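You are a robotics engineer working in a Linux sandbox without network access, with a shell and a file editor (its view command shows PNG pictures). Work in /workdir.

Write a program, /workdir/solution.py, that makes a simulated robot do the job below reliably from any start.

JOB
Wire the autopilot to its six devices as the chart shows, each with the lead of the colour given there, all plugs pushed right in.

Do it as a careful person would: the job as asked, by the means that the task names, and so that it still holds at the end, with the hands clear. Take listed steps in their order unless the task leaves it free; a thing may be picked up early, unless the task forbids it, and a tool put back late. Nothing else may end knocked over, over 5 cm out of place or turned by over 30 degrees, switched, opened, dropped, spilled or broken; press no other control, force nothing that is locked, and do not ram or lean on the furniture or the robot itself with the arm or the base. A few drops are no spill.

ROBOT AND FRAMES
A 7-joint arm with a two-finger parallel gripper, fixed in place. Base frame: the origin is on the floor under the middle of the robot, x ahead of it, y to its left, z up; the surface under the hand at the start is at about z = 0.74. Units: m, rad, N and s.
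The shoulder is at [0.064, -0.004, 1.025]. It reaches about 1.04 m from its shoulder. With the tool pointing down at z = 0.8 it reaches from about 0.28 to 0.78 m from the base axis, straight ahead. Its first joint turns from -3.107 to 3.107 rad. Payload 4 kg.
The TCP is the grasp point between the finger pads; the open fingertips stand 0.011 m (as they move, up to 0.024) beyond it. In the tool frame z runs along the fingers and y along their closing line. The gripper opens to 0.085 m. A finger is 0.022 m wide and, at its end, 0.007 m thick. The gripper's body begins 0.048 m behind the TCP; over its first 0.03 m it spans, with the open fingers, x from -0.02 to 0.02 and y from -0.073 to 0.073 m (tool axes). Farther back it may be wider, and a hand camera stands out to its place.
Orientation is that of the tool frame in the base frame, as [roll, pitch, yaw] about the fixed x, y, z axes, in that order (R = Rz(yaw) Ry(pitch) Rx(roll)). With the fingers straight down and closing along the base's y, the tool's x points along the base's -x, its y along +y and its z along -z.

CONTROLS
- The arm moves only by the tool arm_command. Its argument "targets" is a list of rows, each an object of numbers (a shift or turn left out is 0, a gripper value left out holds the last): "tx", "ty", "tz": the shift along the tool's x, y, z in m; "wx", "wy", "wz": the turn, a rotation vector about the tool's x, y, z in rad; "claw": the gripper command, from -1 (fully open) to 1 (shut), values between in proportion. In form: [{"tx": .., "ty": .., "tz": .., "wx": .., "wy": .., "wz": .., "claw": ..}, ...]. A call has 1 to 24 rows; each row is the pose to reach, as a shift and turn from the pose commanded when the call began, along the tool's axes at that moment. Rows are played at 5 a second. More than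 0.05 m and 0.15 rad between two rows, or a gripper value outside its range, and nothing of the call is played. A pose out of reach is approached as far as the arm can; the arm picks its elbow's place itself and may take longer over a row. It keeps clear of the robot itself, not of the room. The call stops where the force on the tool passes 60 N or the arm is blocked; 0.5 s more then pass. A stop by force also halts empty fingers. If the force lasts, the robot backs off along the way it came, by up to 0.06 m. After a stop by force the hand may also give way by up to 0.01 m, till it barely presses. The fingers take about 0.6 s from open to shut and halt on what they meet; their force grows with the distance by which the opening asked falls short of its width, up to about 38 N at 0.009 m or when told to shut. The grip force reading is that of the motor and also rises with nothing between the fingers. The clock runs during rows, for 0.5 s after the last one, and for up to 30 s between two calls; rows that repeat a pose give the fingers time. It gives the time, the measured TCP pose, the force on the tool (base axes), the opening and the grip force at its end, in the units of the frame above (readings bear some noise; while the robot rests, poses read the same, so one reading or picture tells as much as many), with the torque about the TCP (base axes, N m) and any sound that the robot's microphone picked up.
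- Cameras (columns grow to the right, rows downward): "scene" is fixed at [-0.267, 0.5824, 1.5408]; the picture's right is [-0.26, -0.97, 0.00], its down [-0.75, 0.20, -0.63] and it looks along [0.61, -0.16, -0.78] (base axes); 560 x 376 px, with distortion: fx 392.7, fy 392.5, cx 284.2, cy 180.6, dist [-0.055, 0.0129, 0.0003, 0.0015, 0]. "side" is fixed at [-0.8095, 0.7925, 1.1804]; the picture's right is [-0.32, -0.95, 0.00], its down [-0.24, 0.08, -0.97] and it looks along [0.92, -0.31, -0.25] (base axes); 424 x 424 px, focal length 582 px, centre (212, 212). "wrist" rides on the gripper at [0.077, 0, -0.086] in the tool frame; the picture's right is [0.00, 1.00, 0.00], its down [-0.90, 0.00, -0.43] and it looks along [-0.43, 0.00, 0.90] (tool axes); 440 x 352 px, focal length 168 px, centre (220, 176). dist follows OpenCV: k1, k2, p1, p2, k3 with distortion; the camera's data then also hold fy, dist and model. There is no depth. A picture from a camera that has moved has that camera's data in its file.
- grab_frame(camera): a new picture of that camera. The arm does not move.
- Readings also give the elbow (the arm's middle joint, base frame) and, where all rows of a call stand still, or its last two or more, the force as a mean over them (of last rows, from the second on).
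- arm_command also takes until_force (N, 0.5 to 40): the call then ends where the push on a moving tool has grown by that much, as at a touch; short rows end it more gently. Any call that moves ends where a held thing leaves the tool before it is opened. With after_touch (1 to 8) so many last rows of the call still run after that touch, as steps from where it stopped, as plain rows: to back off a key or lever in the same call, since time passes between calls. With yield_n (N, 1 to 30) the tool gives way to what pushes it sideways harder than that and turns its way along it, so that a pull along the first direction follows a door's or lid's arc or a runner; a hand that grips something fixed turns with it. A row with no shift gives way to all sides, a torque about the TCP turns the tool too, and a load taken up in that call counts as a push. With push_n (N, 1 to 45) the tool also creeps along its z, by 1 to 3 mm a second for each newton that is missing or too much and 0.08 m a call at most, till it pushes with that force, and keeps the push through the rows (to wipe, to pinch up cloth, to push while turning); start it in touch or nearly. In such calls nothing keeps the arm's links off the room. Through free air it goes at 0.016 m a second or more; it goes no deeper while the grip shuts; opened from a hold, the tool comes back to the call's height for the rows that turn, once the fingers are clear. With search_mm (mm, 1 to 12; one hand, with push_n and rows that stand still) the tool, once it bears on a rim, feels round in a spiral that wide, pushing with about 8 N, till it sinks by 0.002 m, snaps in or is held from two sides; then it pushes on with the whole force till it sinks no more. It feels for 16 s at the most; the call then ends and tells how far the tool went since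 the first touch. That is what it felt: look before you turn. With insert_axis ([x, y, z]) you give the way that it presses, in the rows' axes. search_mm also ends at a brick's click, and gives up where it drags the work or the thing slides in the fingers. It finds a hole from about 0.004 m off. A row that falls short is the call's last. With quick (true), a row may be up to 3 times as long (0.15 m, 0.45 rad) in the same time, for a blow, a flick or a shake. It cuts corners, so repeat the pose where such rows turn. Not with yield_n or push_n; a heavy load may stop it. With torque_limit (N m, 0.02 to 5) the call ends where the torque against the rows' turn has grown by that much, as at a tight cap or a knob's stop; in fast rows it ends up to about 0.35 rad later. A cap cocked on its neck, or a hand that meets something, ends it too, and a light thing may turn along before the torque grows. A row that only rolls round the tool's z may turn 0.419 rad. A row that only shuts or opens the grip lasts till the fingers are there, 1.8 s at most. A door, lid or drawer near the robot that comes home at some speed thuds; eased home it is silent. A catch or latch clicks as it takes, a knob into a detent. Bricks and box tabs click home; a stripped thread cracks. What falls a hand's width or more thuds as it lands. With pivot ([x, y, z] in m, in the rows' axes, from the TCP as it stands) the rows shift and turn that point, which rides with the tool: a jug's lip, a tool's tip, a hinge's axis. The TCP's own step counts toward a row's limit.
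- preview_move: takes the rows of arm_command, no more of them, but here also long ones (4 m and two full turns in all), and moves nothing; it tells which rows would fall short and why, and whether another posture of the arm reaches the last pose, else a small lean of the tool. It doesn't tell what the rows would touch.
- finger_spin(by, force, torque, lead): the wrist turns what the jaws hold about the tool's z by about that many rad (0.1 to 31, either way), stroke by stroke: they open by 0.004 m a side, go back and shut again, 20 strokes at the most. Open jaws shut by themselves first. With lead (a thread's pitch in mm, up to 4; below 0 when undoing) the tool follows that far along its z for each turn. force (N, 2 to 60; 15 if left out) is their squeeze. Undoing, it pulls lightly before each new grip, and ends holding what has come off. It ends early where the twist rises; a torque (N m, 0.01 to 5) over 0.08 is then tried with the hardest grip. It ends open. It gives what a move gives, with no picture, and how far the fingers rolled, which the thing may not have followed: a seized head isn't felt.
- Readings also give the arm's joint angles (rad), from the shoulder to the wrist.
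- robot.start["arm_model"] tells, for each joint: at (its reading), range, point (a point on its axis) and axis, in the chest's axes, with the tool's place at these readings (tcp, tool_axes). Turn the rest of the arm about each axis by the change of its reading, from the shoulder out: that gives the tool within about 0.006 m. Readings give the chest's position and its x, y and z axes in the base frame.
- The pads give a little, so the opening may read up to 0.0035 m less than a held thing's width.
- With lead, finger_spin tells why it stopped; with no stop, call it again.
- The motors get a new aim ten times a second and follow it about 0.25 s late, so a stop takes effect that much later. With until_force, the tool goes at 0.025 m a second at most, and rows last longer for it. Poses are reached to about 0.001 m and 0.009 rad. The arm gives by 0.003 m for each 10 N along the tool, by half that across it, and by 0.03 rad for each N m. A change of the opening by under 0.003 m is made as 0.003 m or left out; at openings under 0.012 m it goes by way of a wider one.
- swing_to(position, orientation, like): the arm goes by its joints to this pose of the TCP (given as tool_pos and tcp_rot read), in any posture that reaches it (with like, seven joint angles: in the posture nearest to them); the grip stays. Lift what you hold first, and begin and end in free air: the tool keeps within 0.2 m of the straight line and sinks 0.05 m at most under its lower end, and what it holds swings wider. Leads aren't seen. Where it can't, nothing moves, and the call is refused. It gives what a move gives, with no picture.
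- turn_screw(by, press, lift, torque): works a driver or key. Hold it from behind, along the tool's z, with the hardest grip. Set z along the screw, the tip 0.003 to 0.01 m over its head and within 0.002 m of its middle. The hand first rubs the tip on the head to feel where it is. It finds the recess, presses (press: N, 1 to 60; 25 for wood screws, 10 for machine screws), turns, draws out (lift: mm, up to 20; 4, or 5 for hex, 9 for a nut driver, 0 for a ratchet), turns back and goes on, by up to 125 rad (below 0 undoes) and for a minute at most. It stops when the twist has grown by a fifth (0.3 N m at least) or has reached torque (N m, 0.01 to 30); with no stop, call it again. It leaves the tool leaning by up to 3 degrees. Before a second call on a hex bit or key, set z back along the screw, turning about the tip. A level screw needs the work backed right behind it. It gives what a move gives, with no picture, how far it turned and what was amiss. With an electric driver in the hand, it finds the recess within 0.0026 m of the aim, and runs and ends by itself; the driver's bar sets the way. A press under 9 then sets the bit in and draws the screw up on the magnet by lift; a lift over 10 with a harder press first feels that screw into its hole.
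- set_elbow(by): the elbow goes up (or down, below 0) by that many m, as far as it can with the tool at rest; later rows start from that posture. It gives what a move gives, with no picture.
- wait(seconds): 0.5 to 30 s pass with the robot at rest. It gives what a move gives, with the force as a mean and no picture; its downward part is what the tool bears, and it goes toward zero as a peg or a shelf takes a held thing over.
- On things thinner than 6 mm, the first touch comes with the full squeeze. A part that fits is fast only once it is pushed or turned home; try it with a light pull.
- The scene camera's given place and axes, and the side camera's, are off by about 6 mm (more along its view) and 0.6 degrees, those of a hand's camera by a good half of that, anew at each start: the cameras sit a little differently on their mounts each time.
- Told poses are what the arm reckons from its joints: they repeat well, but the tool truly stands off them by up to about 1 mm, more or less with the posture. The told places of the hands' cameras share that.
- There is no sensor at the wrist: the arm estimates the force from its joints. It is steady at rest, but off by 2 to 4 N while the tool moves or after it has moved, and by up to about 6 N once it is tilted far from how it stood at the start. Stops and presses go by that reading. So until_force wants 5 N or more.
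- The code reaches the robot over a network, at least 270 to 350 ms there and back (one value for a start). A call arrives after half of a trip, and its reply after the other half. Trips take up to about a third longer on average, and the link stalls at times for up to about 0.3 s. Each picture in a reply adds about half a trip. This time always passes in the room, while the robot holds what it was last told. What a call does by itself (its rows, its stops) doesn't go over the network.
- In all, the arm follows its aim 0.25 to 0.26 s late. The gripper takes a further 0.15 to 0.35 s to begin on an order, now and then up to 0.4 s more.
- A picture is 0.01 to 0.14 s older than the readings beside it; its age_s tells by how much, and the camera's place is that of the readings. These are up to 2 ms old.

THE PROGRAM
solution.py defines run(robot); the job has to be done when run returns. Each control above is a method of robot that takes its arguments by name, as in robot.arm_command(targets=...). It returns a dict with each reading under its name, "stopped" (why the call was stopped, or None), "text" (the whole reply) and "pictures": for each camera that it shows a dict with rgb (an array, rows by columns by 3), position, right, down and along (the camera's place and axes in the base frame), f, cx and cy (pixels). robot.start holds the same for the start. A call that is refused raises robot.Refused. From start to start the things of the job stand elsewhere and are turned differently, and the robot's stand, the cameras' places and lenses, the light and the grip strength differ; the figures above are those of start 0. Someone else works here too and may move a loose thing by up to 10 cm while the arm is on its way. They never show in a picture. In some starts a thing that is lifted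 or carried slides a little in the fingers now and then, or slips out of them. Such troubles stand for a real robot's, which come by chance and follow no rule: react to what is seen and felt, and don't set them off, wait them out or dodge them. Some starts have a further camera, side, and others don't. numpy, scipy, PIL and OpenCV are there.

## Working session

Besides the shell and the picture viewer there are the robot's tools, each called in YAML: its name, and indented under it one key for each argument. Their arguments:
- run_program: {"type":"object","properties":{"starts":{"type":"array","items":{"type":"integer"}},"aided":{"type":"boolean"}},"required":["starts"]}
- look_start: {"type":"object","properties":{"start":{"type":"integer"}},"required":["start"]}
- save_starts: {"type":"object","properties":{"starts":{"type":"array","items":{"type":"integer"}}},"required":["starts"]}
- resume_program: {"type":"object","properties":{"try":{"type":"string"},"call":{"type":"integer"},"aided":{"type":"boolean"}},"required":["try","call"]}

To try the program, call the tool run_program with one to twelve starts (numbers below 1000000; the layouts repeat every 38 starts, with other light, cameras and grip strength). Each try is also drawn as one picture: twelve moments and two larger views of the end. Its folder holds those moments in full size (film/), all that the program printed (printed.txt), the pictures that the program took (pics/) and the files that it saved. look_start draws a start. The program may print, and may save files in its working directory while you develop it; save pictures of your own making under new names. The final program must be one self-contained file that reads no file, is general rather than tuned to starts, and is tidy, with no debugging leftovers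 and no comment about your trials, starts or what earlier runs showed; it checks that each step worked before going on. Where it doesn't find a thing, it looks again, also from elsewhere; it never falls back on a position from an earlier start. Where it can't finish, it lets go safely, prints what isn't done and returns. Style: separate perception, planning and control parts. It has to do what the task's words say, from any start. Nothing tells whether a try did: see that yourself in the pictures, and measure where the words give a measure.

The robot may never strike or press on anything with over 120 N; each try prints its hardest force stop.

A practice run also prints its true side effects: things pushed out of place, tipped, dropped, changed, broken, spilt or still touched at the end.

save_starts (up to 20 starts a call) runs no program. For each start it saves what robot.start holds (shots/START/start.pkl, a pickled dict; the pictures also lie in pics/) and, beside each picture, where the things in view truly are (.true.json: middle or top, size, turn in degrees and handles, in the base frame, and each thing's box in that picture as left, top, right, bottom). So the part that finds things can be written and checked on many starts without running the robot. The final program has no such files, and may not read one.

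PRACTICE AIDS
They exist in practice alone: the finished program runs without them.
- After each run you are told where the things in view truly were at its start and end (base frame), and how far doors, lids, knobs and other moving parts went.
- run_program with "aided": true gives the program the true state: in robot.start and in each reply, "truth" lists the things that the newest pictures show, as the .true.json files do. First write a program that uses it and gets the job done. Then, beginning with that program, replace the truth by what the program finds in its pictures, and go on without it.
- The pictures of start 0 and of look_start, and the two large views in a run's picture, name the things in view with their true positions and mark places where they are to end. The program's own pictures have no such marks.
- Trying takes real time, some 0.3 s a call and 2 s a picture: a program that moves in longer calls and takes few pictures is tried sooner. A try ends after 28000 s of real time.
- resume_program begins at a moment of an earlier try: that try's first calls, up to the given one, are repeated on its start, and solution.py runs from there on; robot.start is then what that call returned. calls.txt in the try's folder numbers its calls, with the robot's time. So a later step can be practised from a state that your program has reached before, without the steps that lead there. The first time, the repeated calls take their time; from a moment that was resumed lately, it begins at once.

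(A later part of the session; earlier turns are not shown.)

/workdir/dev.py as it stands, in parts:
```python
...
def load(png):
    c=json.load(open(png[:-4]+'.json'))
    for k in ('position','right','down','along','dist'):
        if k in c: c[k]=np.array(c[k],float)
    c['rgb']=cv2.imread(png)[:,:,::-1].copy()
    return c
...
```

View /workdir/runs/033_start115/film.png

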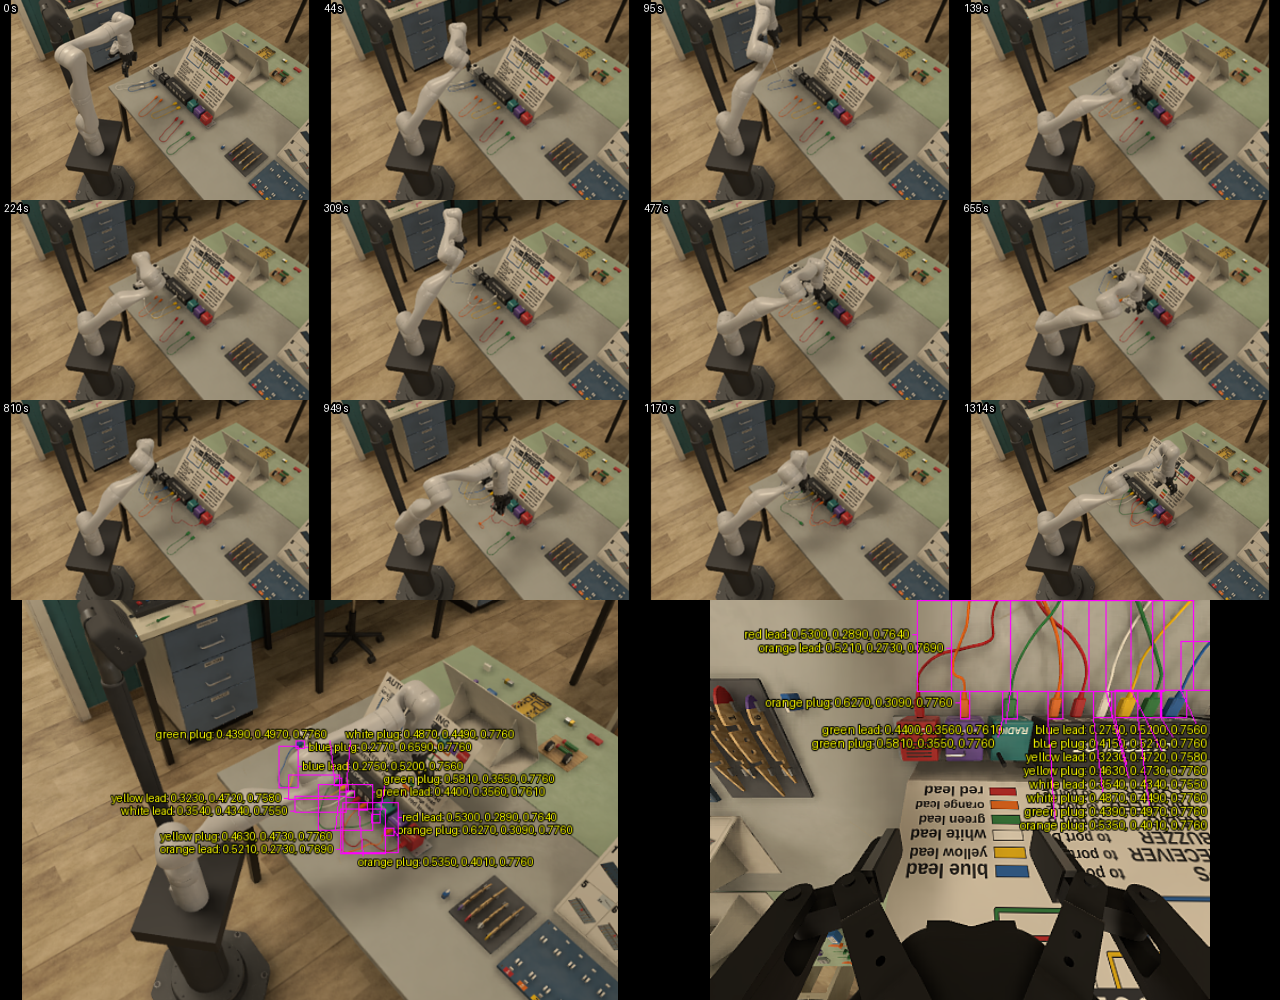

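```bash
cd /workdir && cat > t60.py <<'EOF'
import sys,glob,os
from PIL import Image, ImageDraw
run=sys.argv[1]
dirs=sorted(glob.glob(f'runs/{run}_*'))
for part in range(0,len(dirs),6):
    rows=[]
    for d in dirs[part:part+6]:
        ps=sorted(glob.glob(d+'/pics/*_wrist.png'),key=lambda p:int(os.path.basename(p).split('_')[0]))[-4:]
        row=Image.new('RGB',(4*400,200))
        for k,p in enumerate(ps):
            im=Image.open(p).crop((120,30,320,130)).resize((400,200),Image.LANCZOS)
            row.paste(im,(k*400,0))
        ImageDraw.Draw(row).text((3,3),d.split('_')[-1],fill=(255,0,255))
        rows.append(row)
    m=Image.new('RGB',(1600,200*len(rows)))
    for k,r in enumerate(rows): m.paste(r,(0,200*k))
    m.save(f'v/end_{run}_{part//6}.png')
EOF
python3 t60.py 033; ls v/end_033*
```

```text
v/end_033_0.png
v/end_033_1.png
```

View /workdir/v/end_033_0.png

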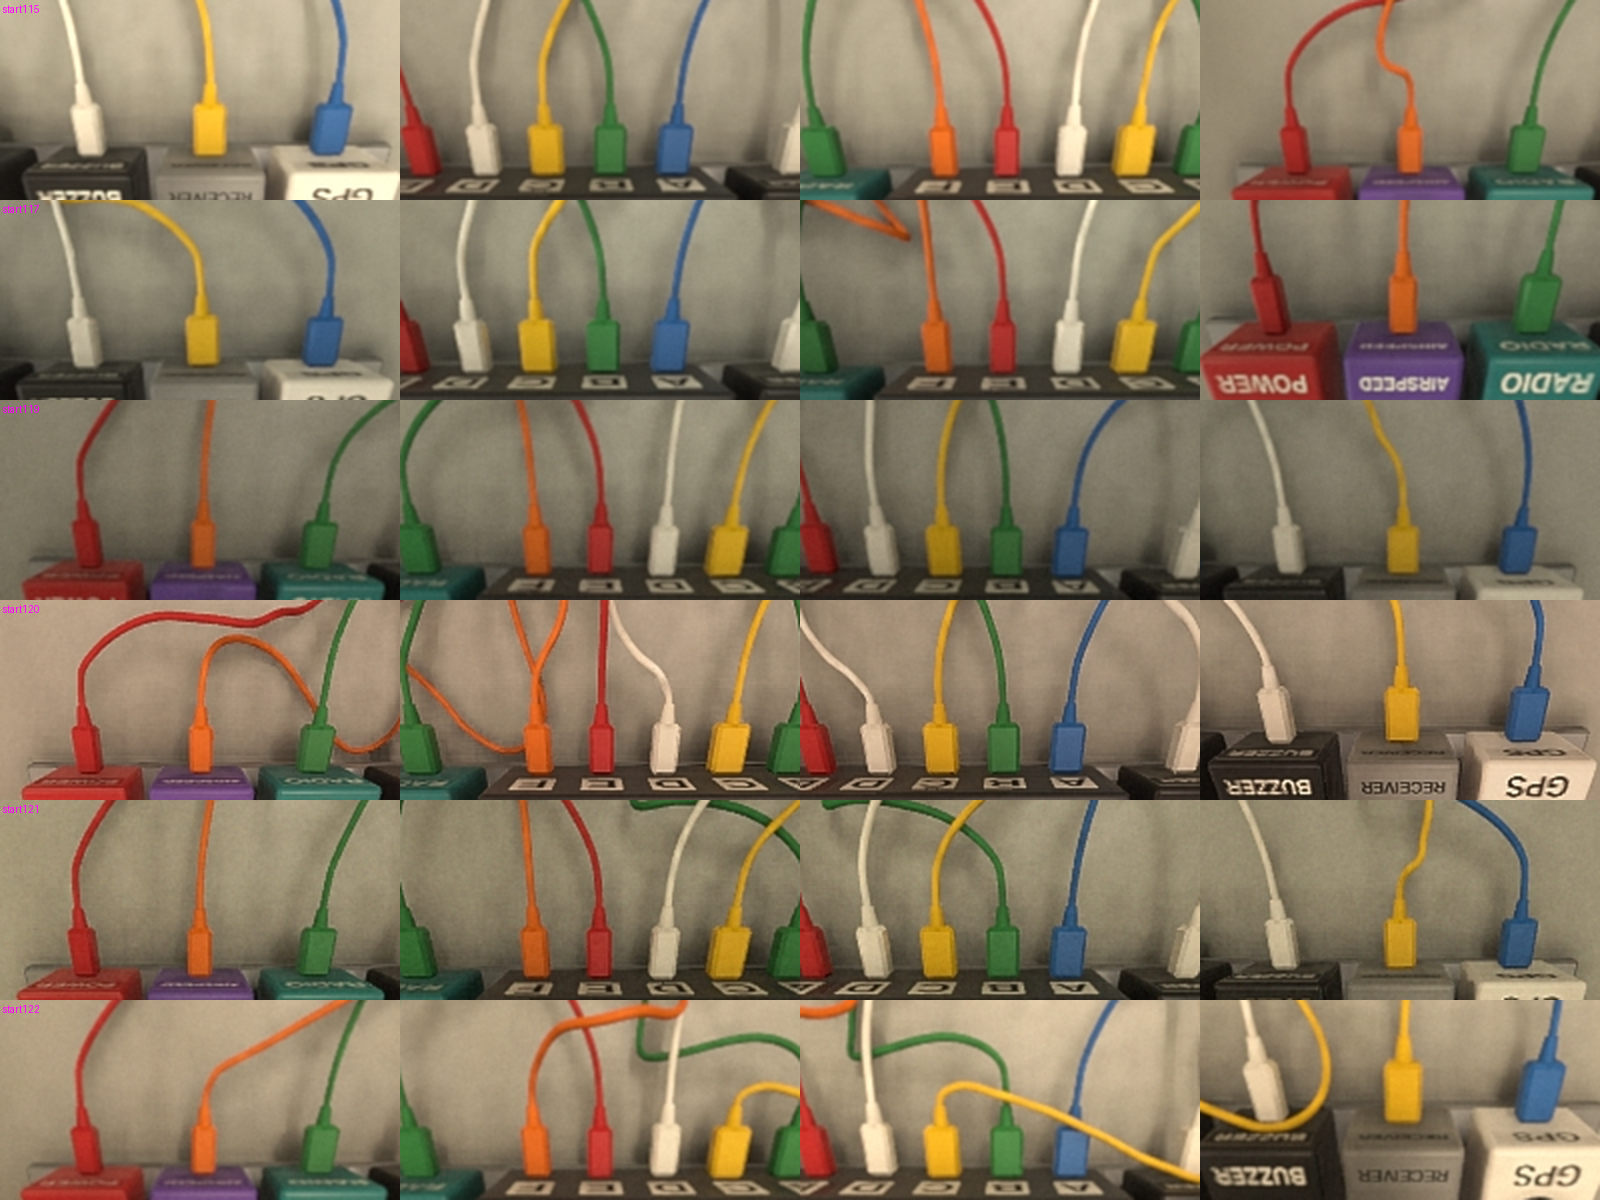

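View /workdir/v/end_033_1.png

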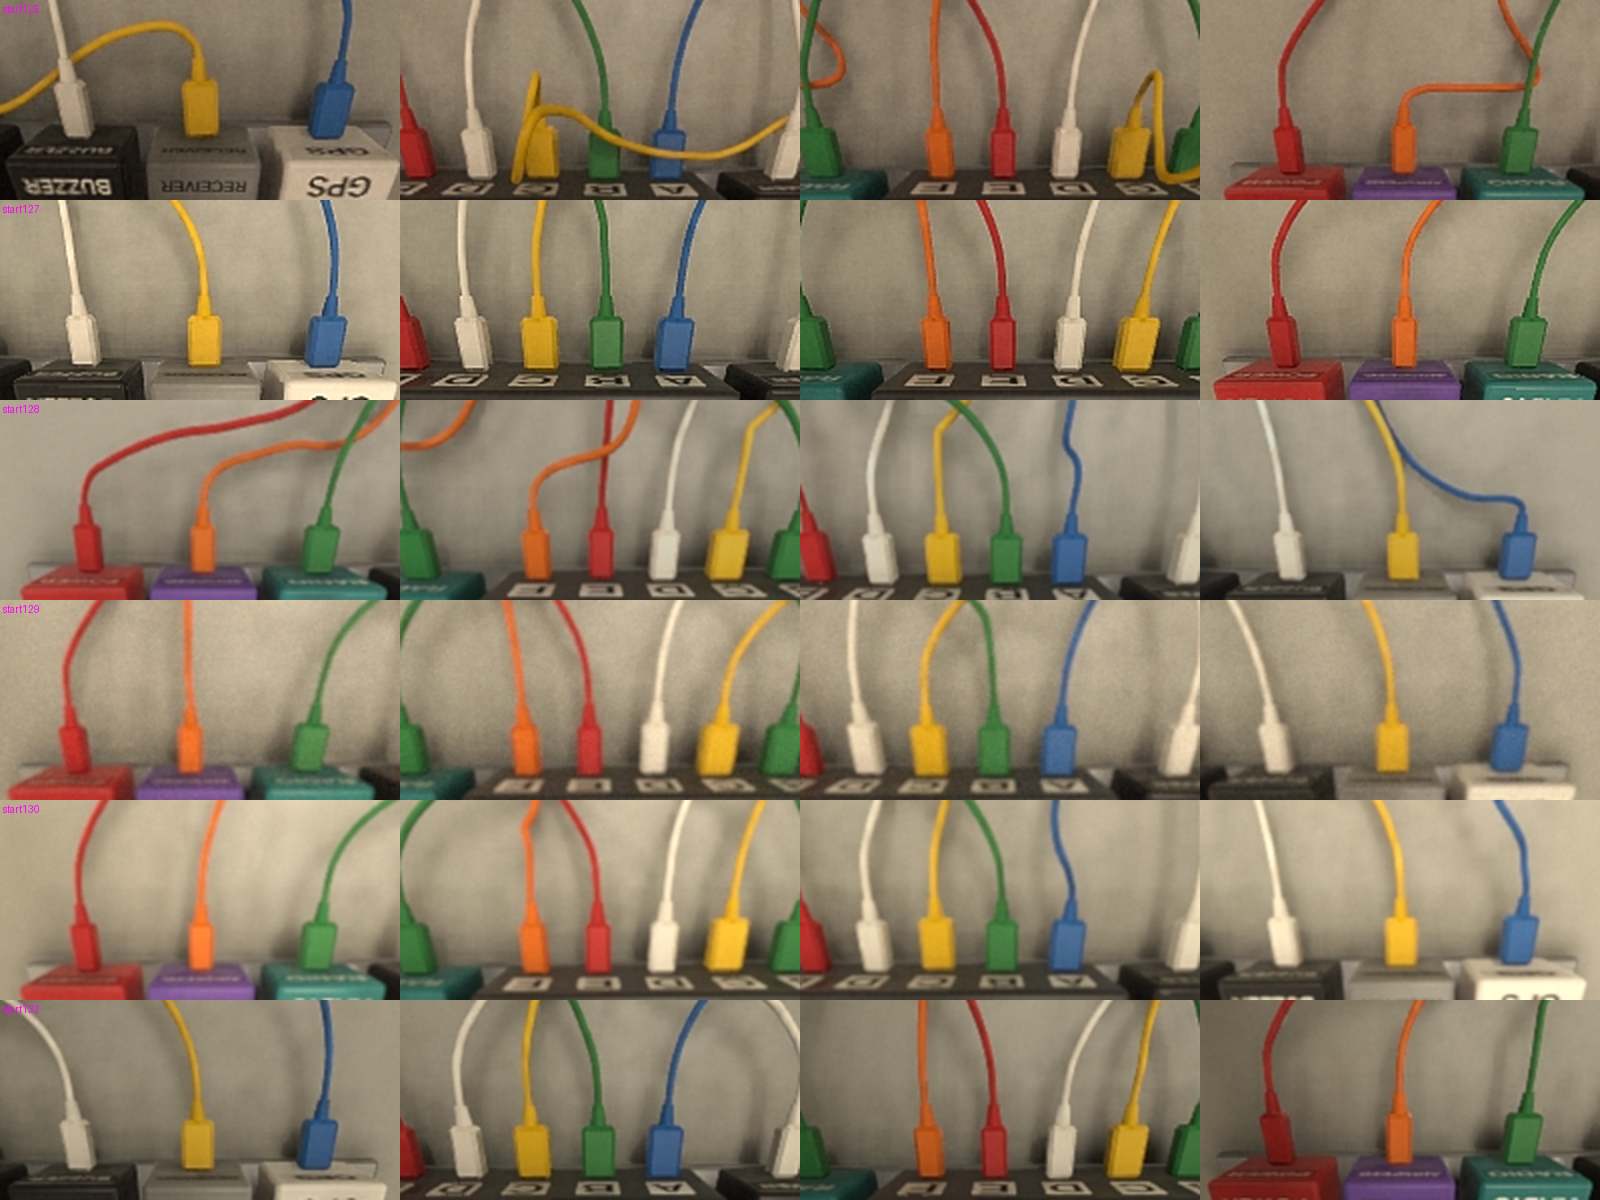

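```bash
cd /workdir && cat > t61.py <<'EOF'
import sys,glob,os,json
import numpy as np
from PIL import Image, ImageDraw
dirs=sorted(glob.glob('runs/033_*'))
m=Image.new('RGB',(4*440,3*300))
for k,d in enumerate(dirs):
    lines=[l.split() for l in open(d+'/calls.txt') if l.strip()]
    ps=sorted(glob.glob(d+'/pics/*_wrist.png'),key=lambda p:int(os.path.basename(p).split('_')[0]))
    high=[p for p in ps[:8] if 1.03<json.load(open(p[:-4]+'.json'))['position'][2]<1.2]
    p=high[-1] if high else ps[2]
    im=Image.open(p).crop((0,0,440,300)); ImageDraw.Draw(im).text((3,3),d.split('_')[-1]+' '+os.path.basename(p),fill=(255,0,255))
    m.paste(im,((k%4)*440,(k//4)*300))
    print(d,len(lines),sum('grab' in ' '.join(l) for l in lines),[ (os.path.basename(p),round(json.load(open(p[:-4]+'.json'))['position'][2],2)) for p in ps[:4]])
m.save('v/charts_033.png')
EOF
python3 t61.py; head -c 700 runs/033_start122/pics/$(ls runs/033_start122/pics | grep json | sed -n 10p); echo; cut -d' ' -f4- runs/033_*/calls.txt | sort | uniq -c | sort -rn | head
```

```text
runs/033_start115 691 127 [('000_wrist.png', 1.22), ('005_wrist.png', 1.19), ('008_wrist.png', 1.13), ('012_wrist.png', 1.02)]
runs/033_start117 686 127 [('000_wrist.png', 1.14), ('005_wrist.png', 1.19), ('008_wrist.png', 1.11), ('012_wrist.png', 1.02)]
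runs/033_start119 650 115 [('000_wrist.png', 1.2), ('005_wrist.png', 1.19), ('007_wrist.png', 1.13), ('011_wrist.png', 1.02)]
runs/033_start120 987 147 [('000_wrist.png', 1.19), ('005_wrist.png', 1.19), ('008_wrist.png', 1.11), ('012_wrist.png', 1.02)]
runs/033_start121 740 133 [('000_wrist.png', 1.17), ('005_wrist.png', 1.19), ('007_wrist.png', 1.14), ('011_wrist.png', 1.02)]
runs/033_start122 1263 209 [('000_wrist.png', 1.19), ('005_wrist.png', 1.19), ('008_wrist.png', 1.13), ('012_wrist.png', 1.02)]
runs/033_start125 878 137 [('000_wrist.png', 1.19), ('005_wrist.png', 1.19), ('008_wrist.png', 1.11), ('012_wrist.png', 1.02)]
runs/033_start127 700 126 [('000_wrist.png', 1.2), ('005_wrist.png', 1.19), ('007_wrist.png', 1.13), ('011_wrist.png', 1.02)]
runs/033_start128 1199 188 [('000_wrist.png', 1.14), ('005_wrist.png', 1.19), ('007_wrist.png', 1.13), ('012_wrist.png', 1.02)]
runs/033_start129 756 136 [('000_wrist.png', 1.12), ('005_wrist.png', 1.19), ('008_wrist.png', 1.13), ('012_wrist.png', 1.02)]
runs/033_start130 901 163 [('000_wrist.png', 1.19), ('005_wrist.png', 1.19), ('007_wrist.png', 1.13), ('012_wrist.png', 1.19)]
runs/033_start132 649 117 [('000_wrist.png', 1.16), ('005_wrist.png', 1.19), ('008_wrist.png', 1.12), ('012_wrist.png', 1.02)]
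{"position": [0.3718, 0.3989, 0.9493], "right": [-0.9713, 0.2377, -0.0001], "down": [0.1748, 0.7146, 0.6773], "along": [0.1611, 0.6579, -0.7357], "f": 167.7, "cx": 220.0, "cy": 176.0, "age_s": 0.014}
   8033 arm_command
   1725 grab_frame
    330 set_elbow
     12 swing_to
```

View /workdir/v/charts_033.png

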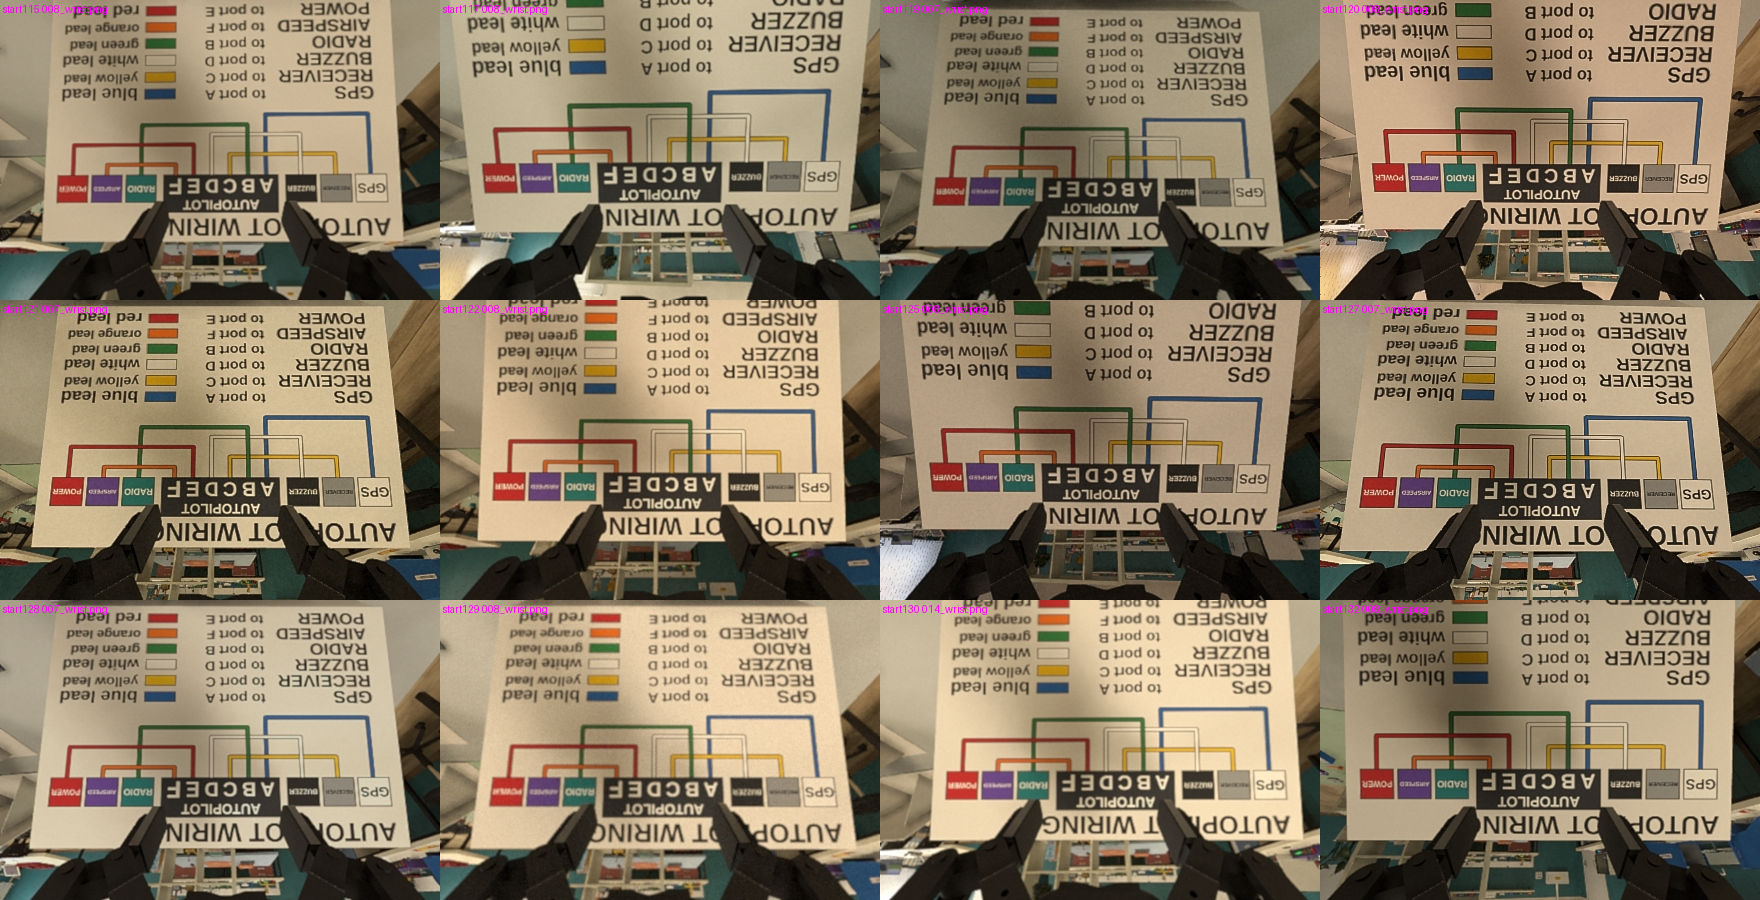

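```bash
cd /workdir && cat > t62.py <<'EOF'
import sys,glob,os,json
import numpy as np
from PIL import Image, ImageDraw
for d in sorted(glob.glob('runs/033_*')):
    ps=sorted(glob.glob(d+'/pics/*_wrist.png'),key=lambda p:int(os.path.basename(p).split('_')[0]))
    P=np.array([json.load(open(p[:-4]+'.json'))['position'] for p in ps])
    z=P[:,2]; trip=[]; k=0
    while k<len(ps)-2:
        if np.all((z[k:k+3]>1.0)&(z[k:k+3]<1.06)) and np.linalg.norm(P[k,:2]-P[k+2,:2])>0.4:
            trip.append(k); k+=3
        else: k+=1
    print(d,'surveys',len(trip),'attempts',len(trip)-1)
    if d[-3:] in ('122','128'):
        W,H=293,160
        m=Image.new('RGB',(6*W,H*((len(trip)+5)//6)))
        for n,k in enumerate(trip):
            im=Image.open(ps[k+1]).crop((0,0,440,240)).resize((W,H),Image.LANCZOS); ImageDraw.Draw(im).text((3,3),str(n),fill=(255,0,255))
            m.paste(im,((n%6)*W,(n//6)*H))
        m.save(f'v/surv_{d[-3:]}.png')
EOF
python3 t62.py
```

```text
runs/033_start115 surveys 16 attempts 15
runs/033_start117 surveys 16 attempts 15
runs/033_start119 surveys 14 attempts 13
runs/033_start120 surveys 19 attempts 18
runs/033_start121 surveys 17 attempts 16
runs/033_start122 surveys 25 attempts 24
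runs/033_start125 surveys 17 attempts 16
runs/033_start127 surveys 16 attempts 15
runs/033_start128 surveys 25 attempts 24
runs/033_start129 surveys 16 attempts 15
runs/033_start130 surveys 21 attempts 20
runs/033_start132 surveys 15 attempts 14
```

View /workdir/v/surv_122.png

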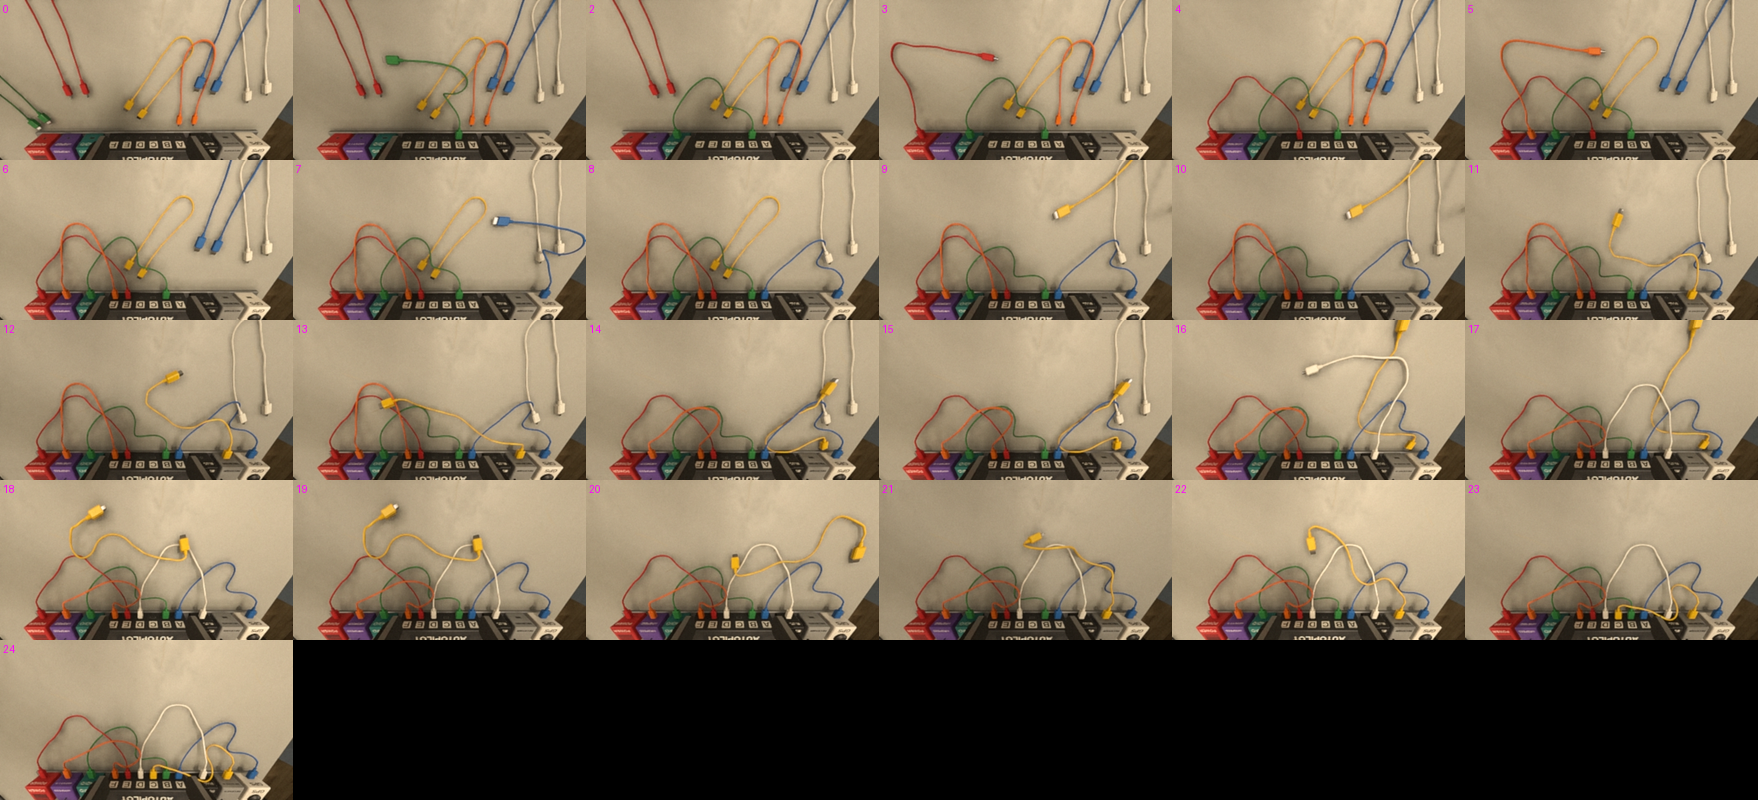

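```bash
cd /workdir && cmp solution.py runs/033_start132/solution.py && echo identical; grep -n -i 'truth\|DBG\|open(\|pickle\|start [0-9]\|trial' solution.py; python3 chk.py
```

```text
identical
undefined set()
unused set()
attrs? set()
```

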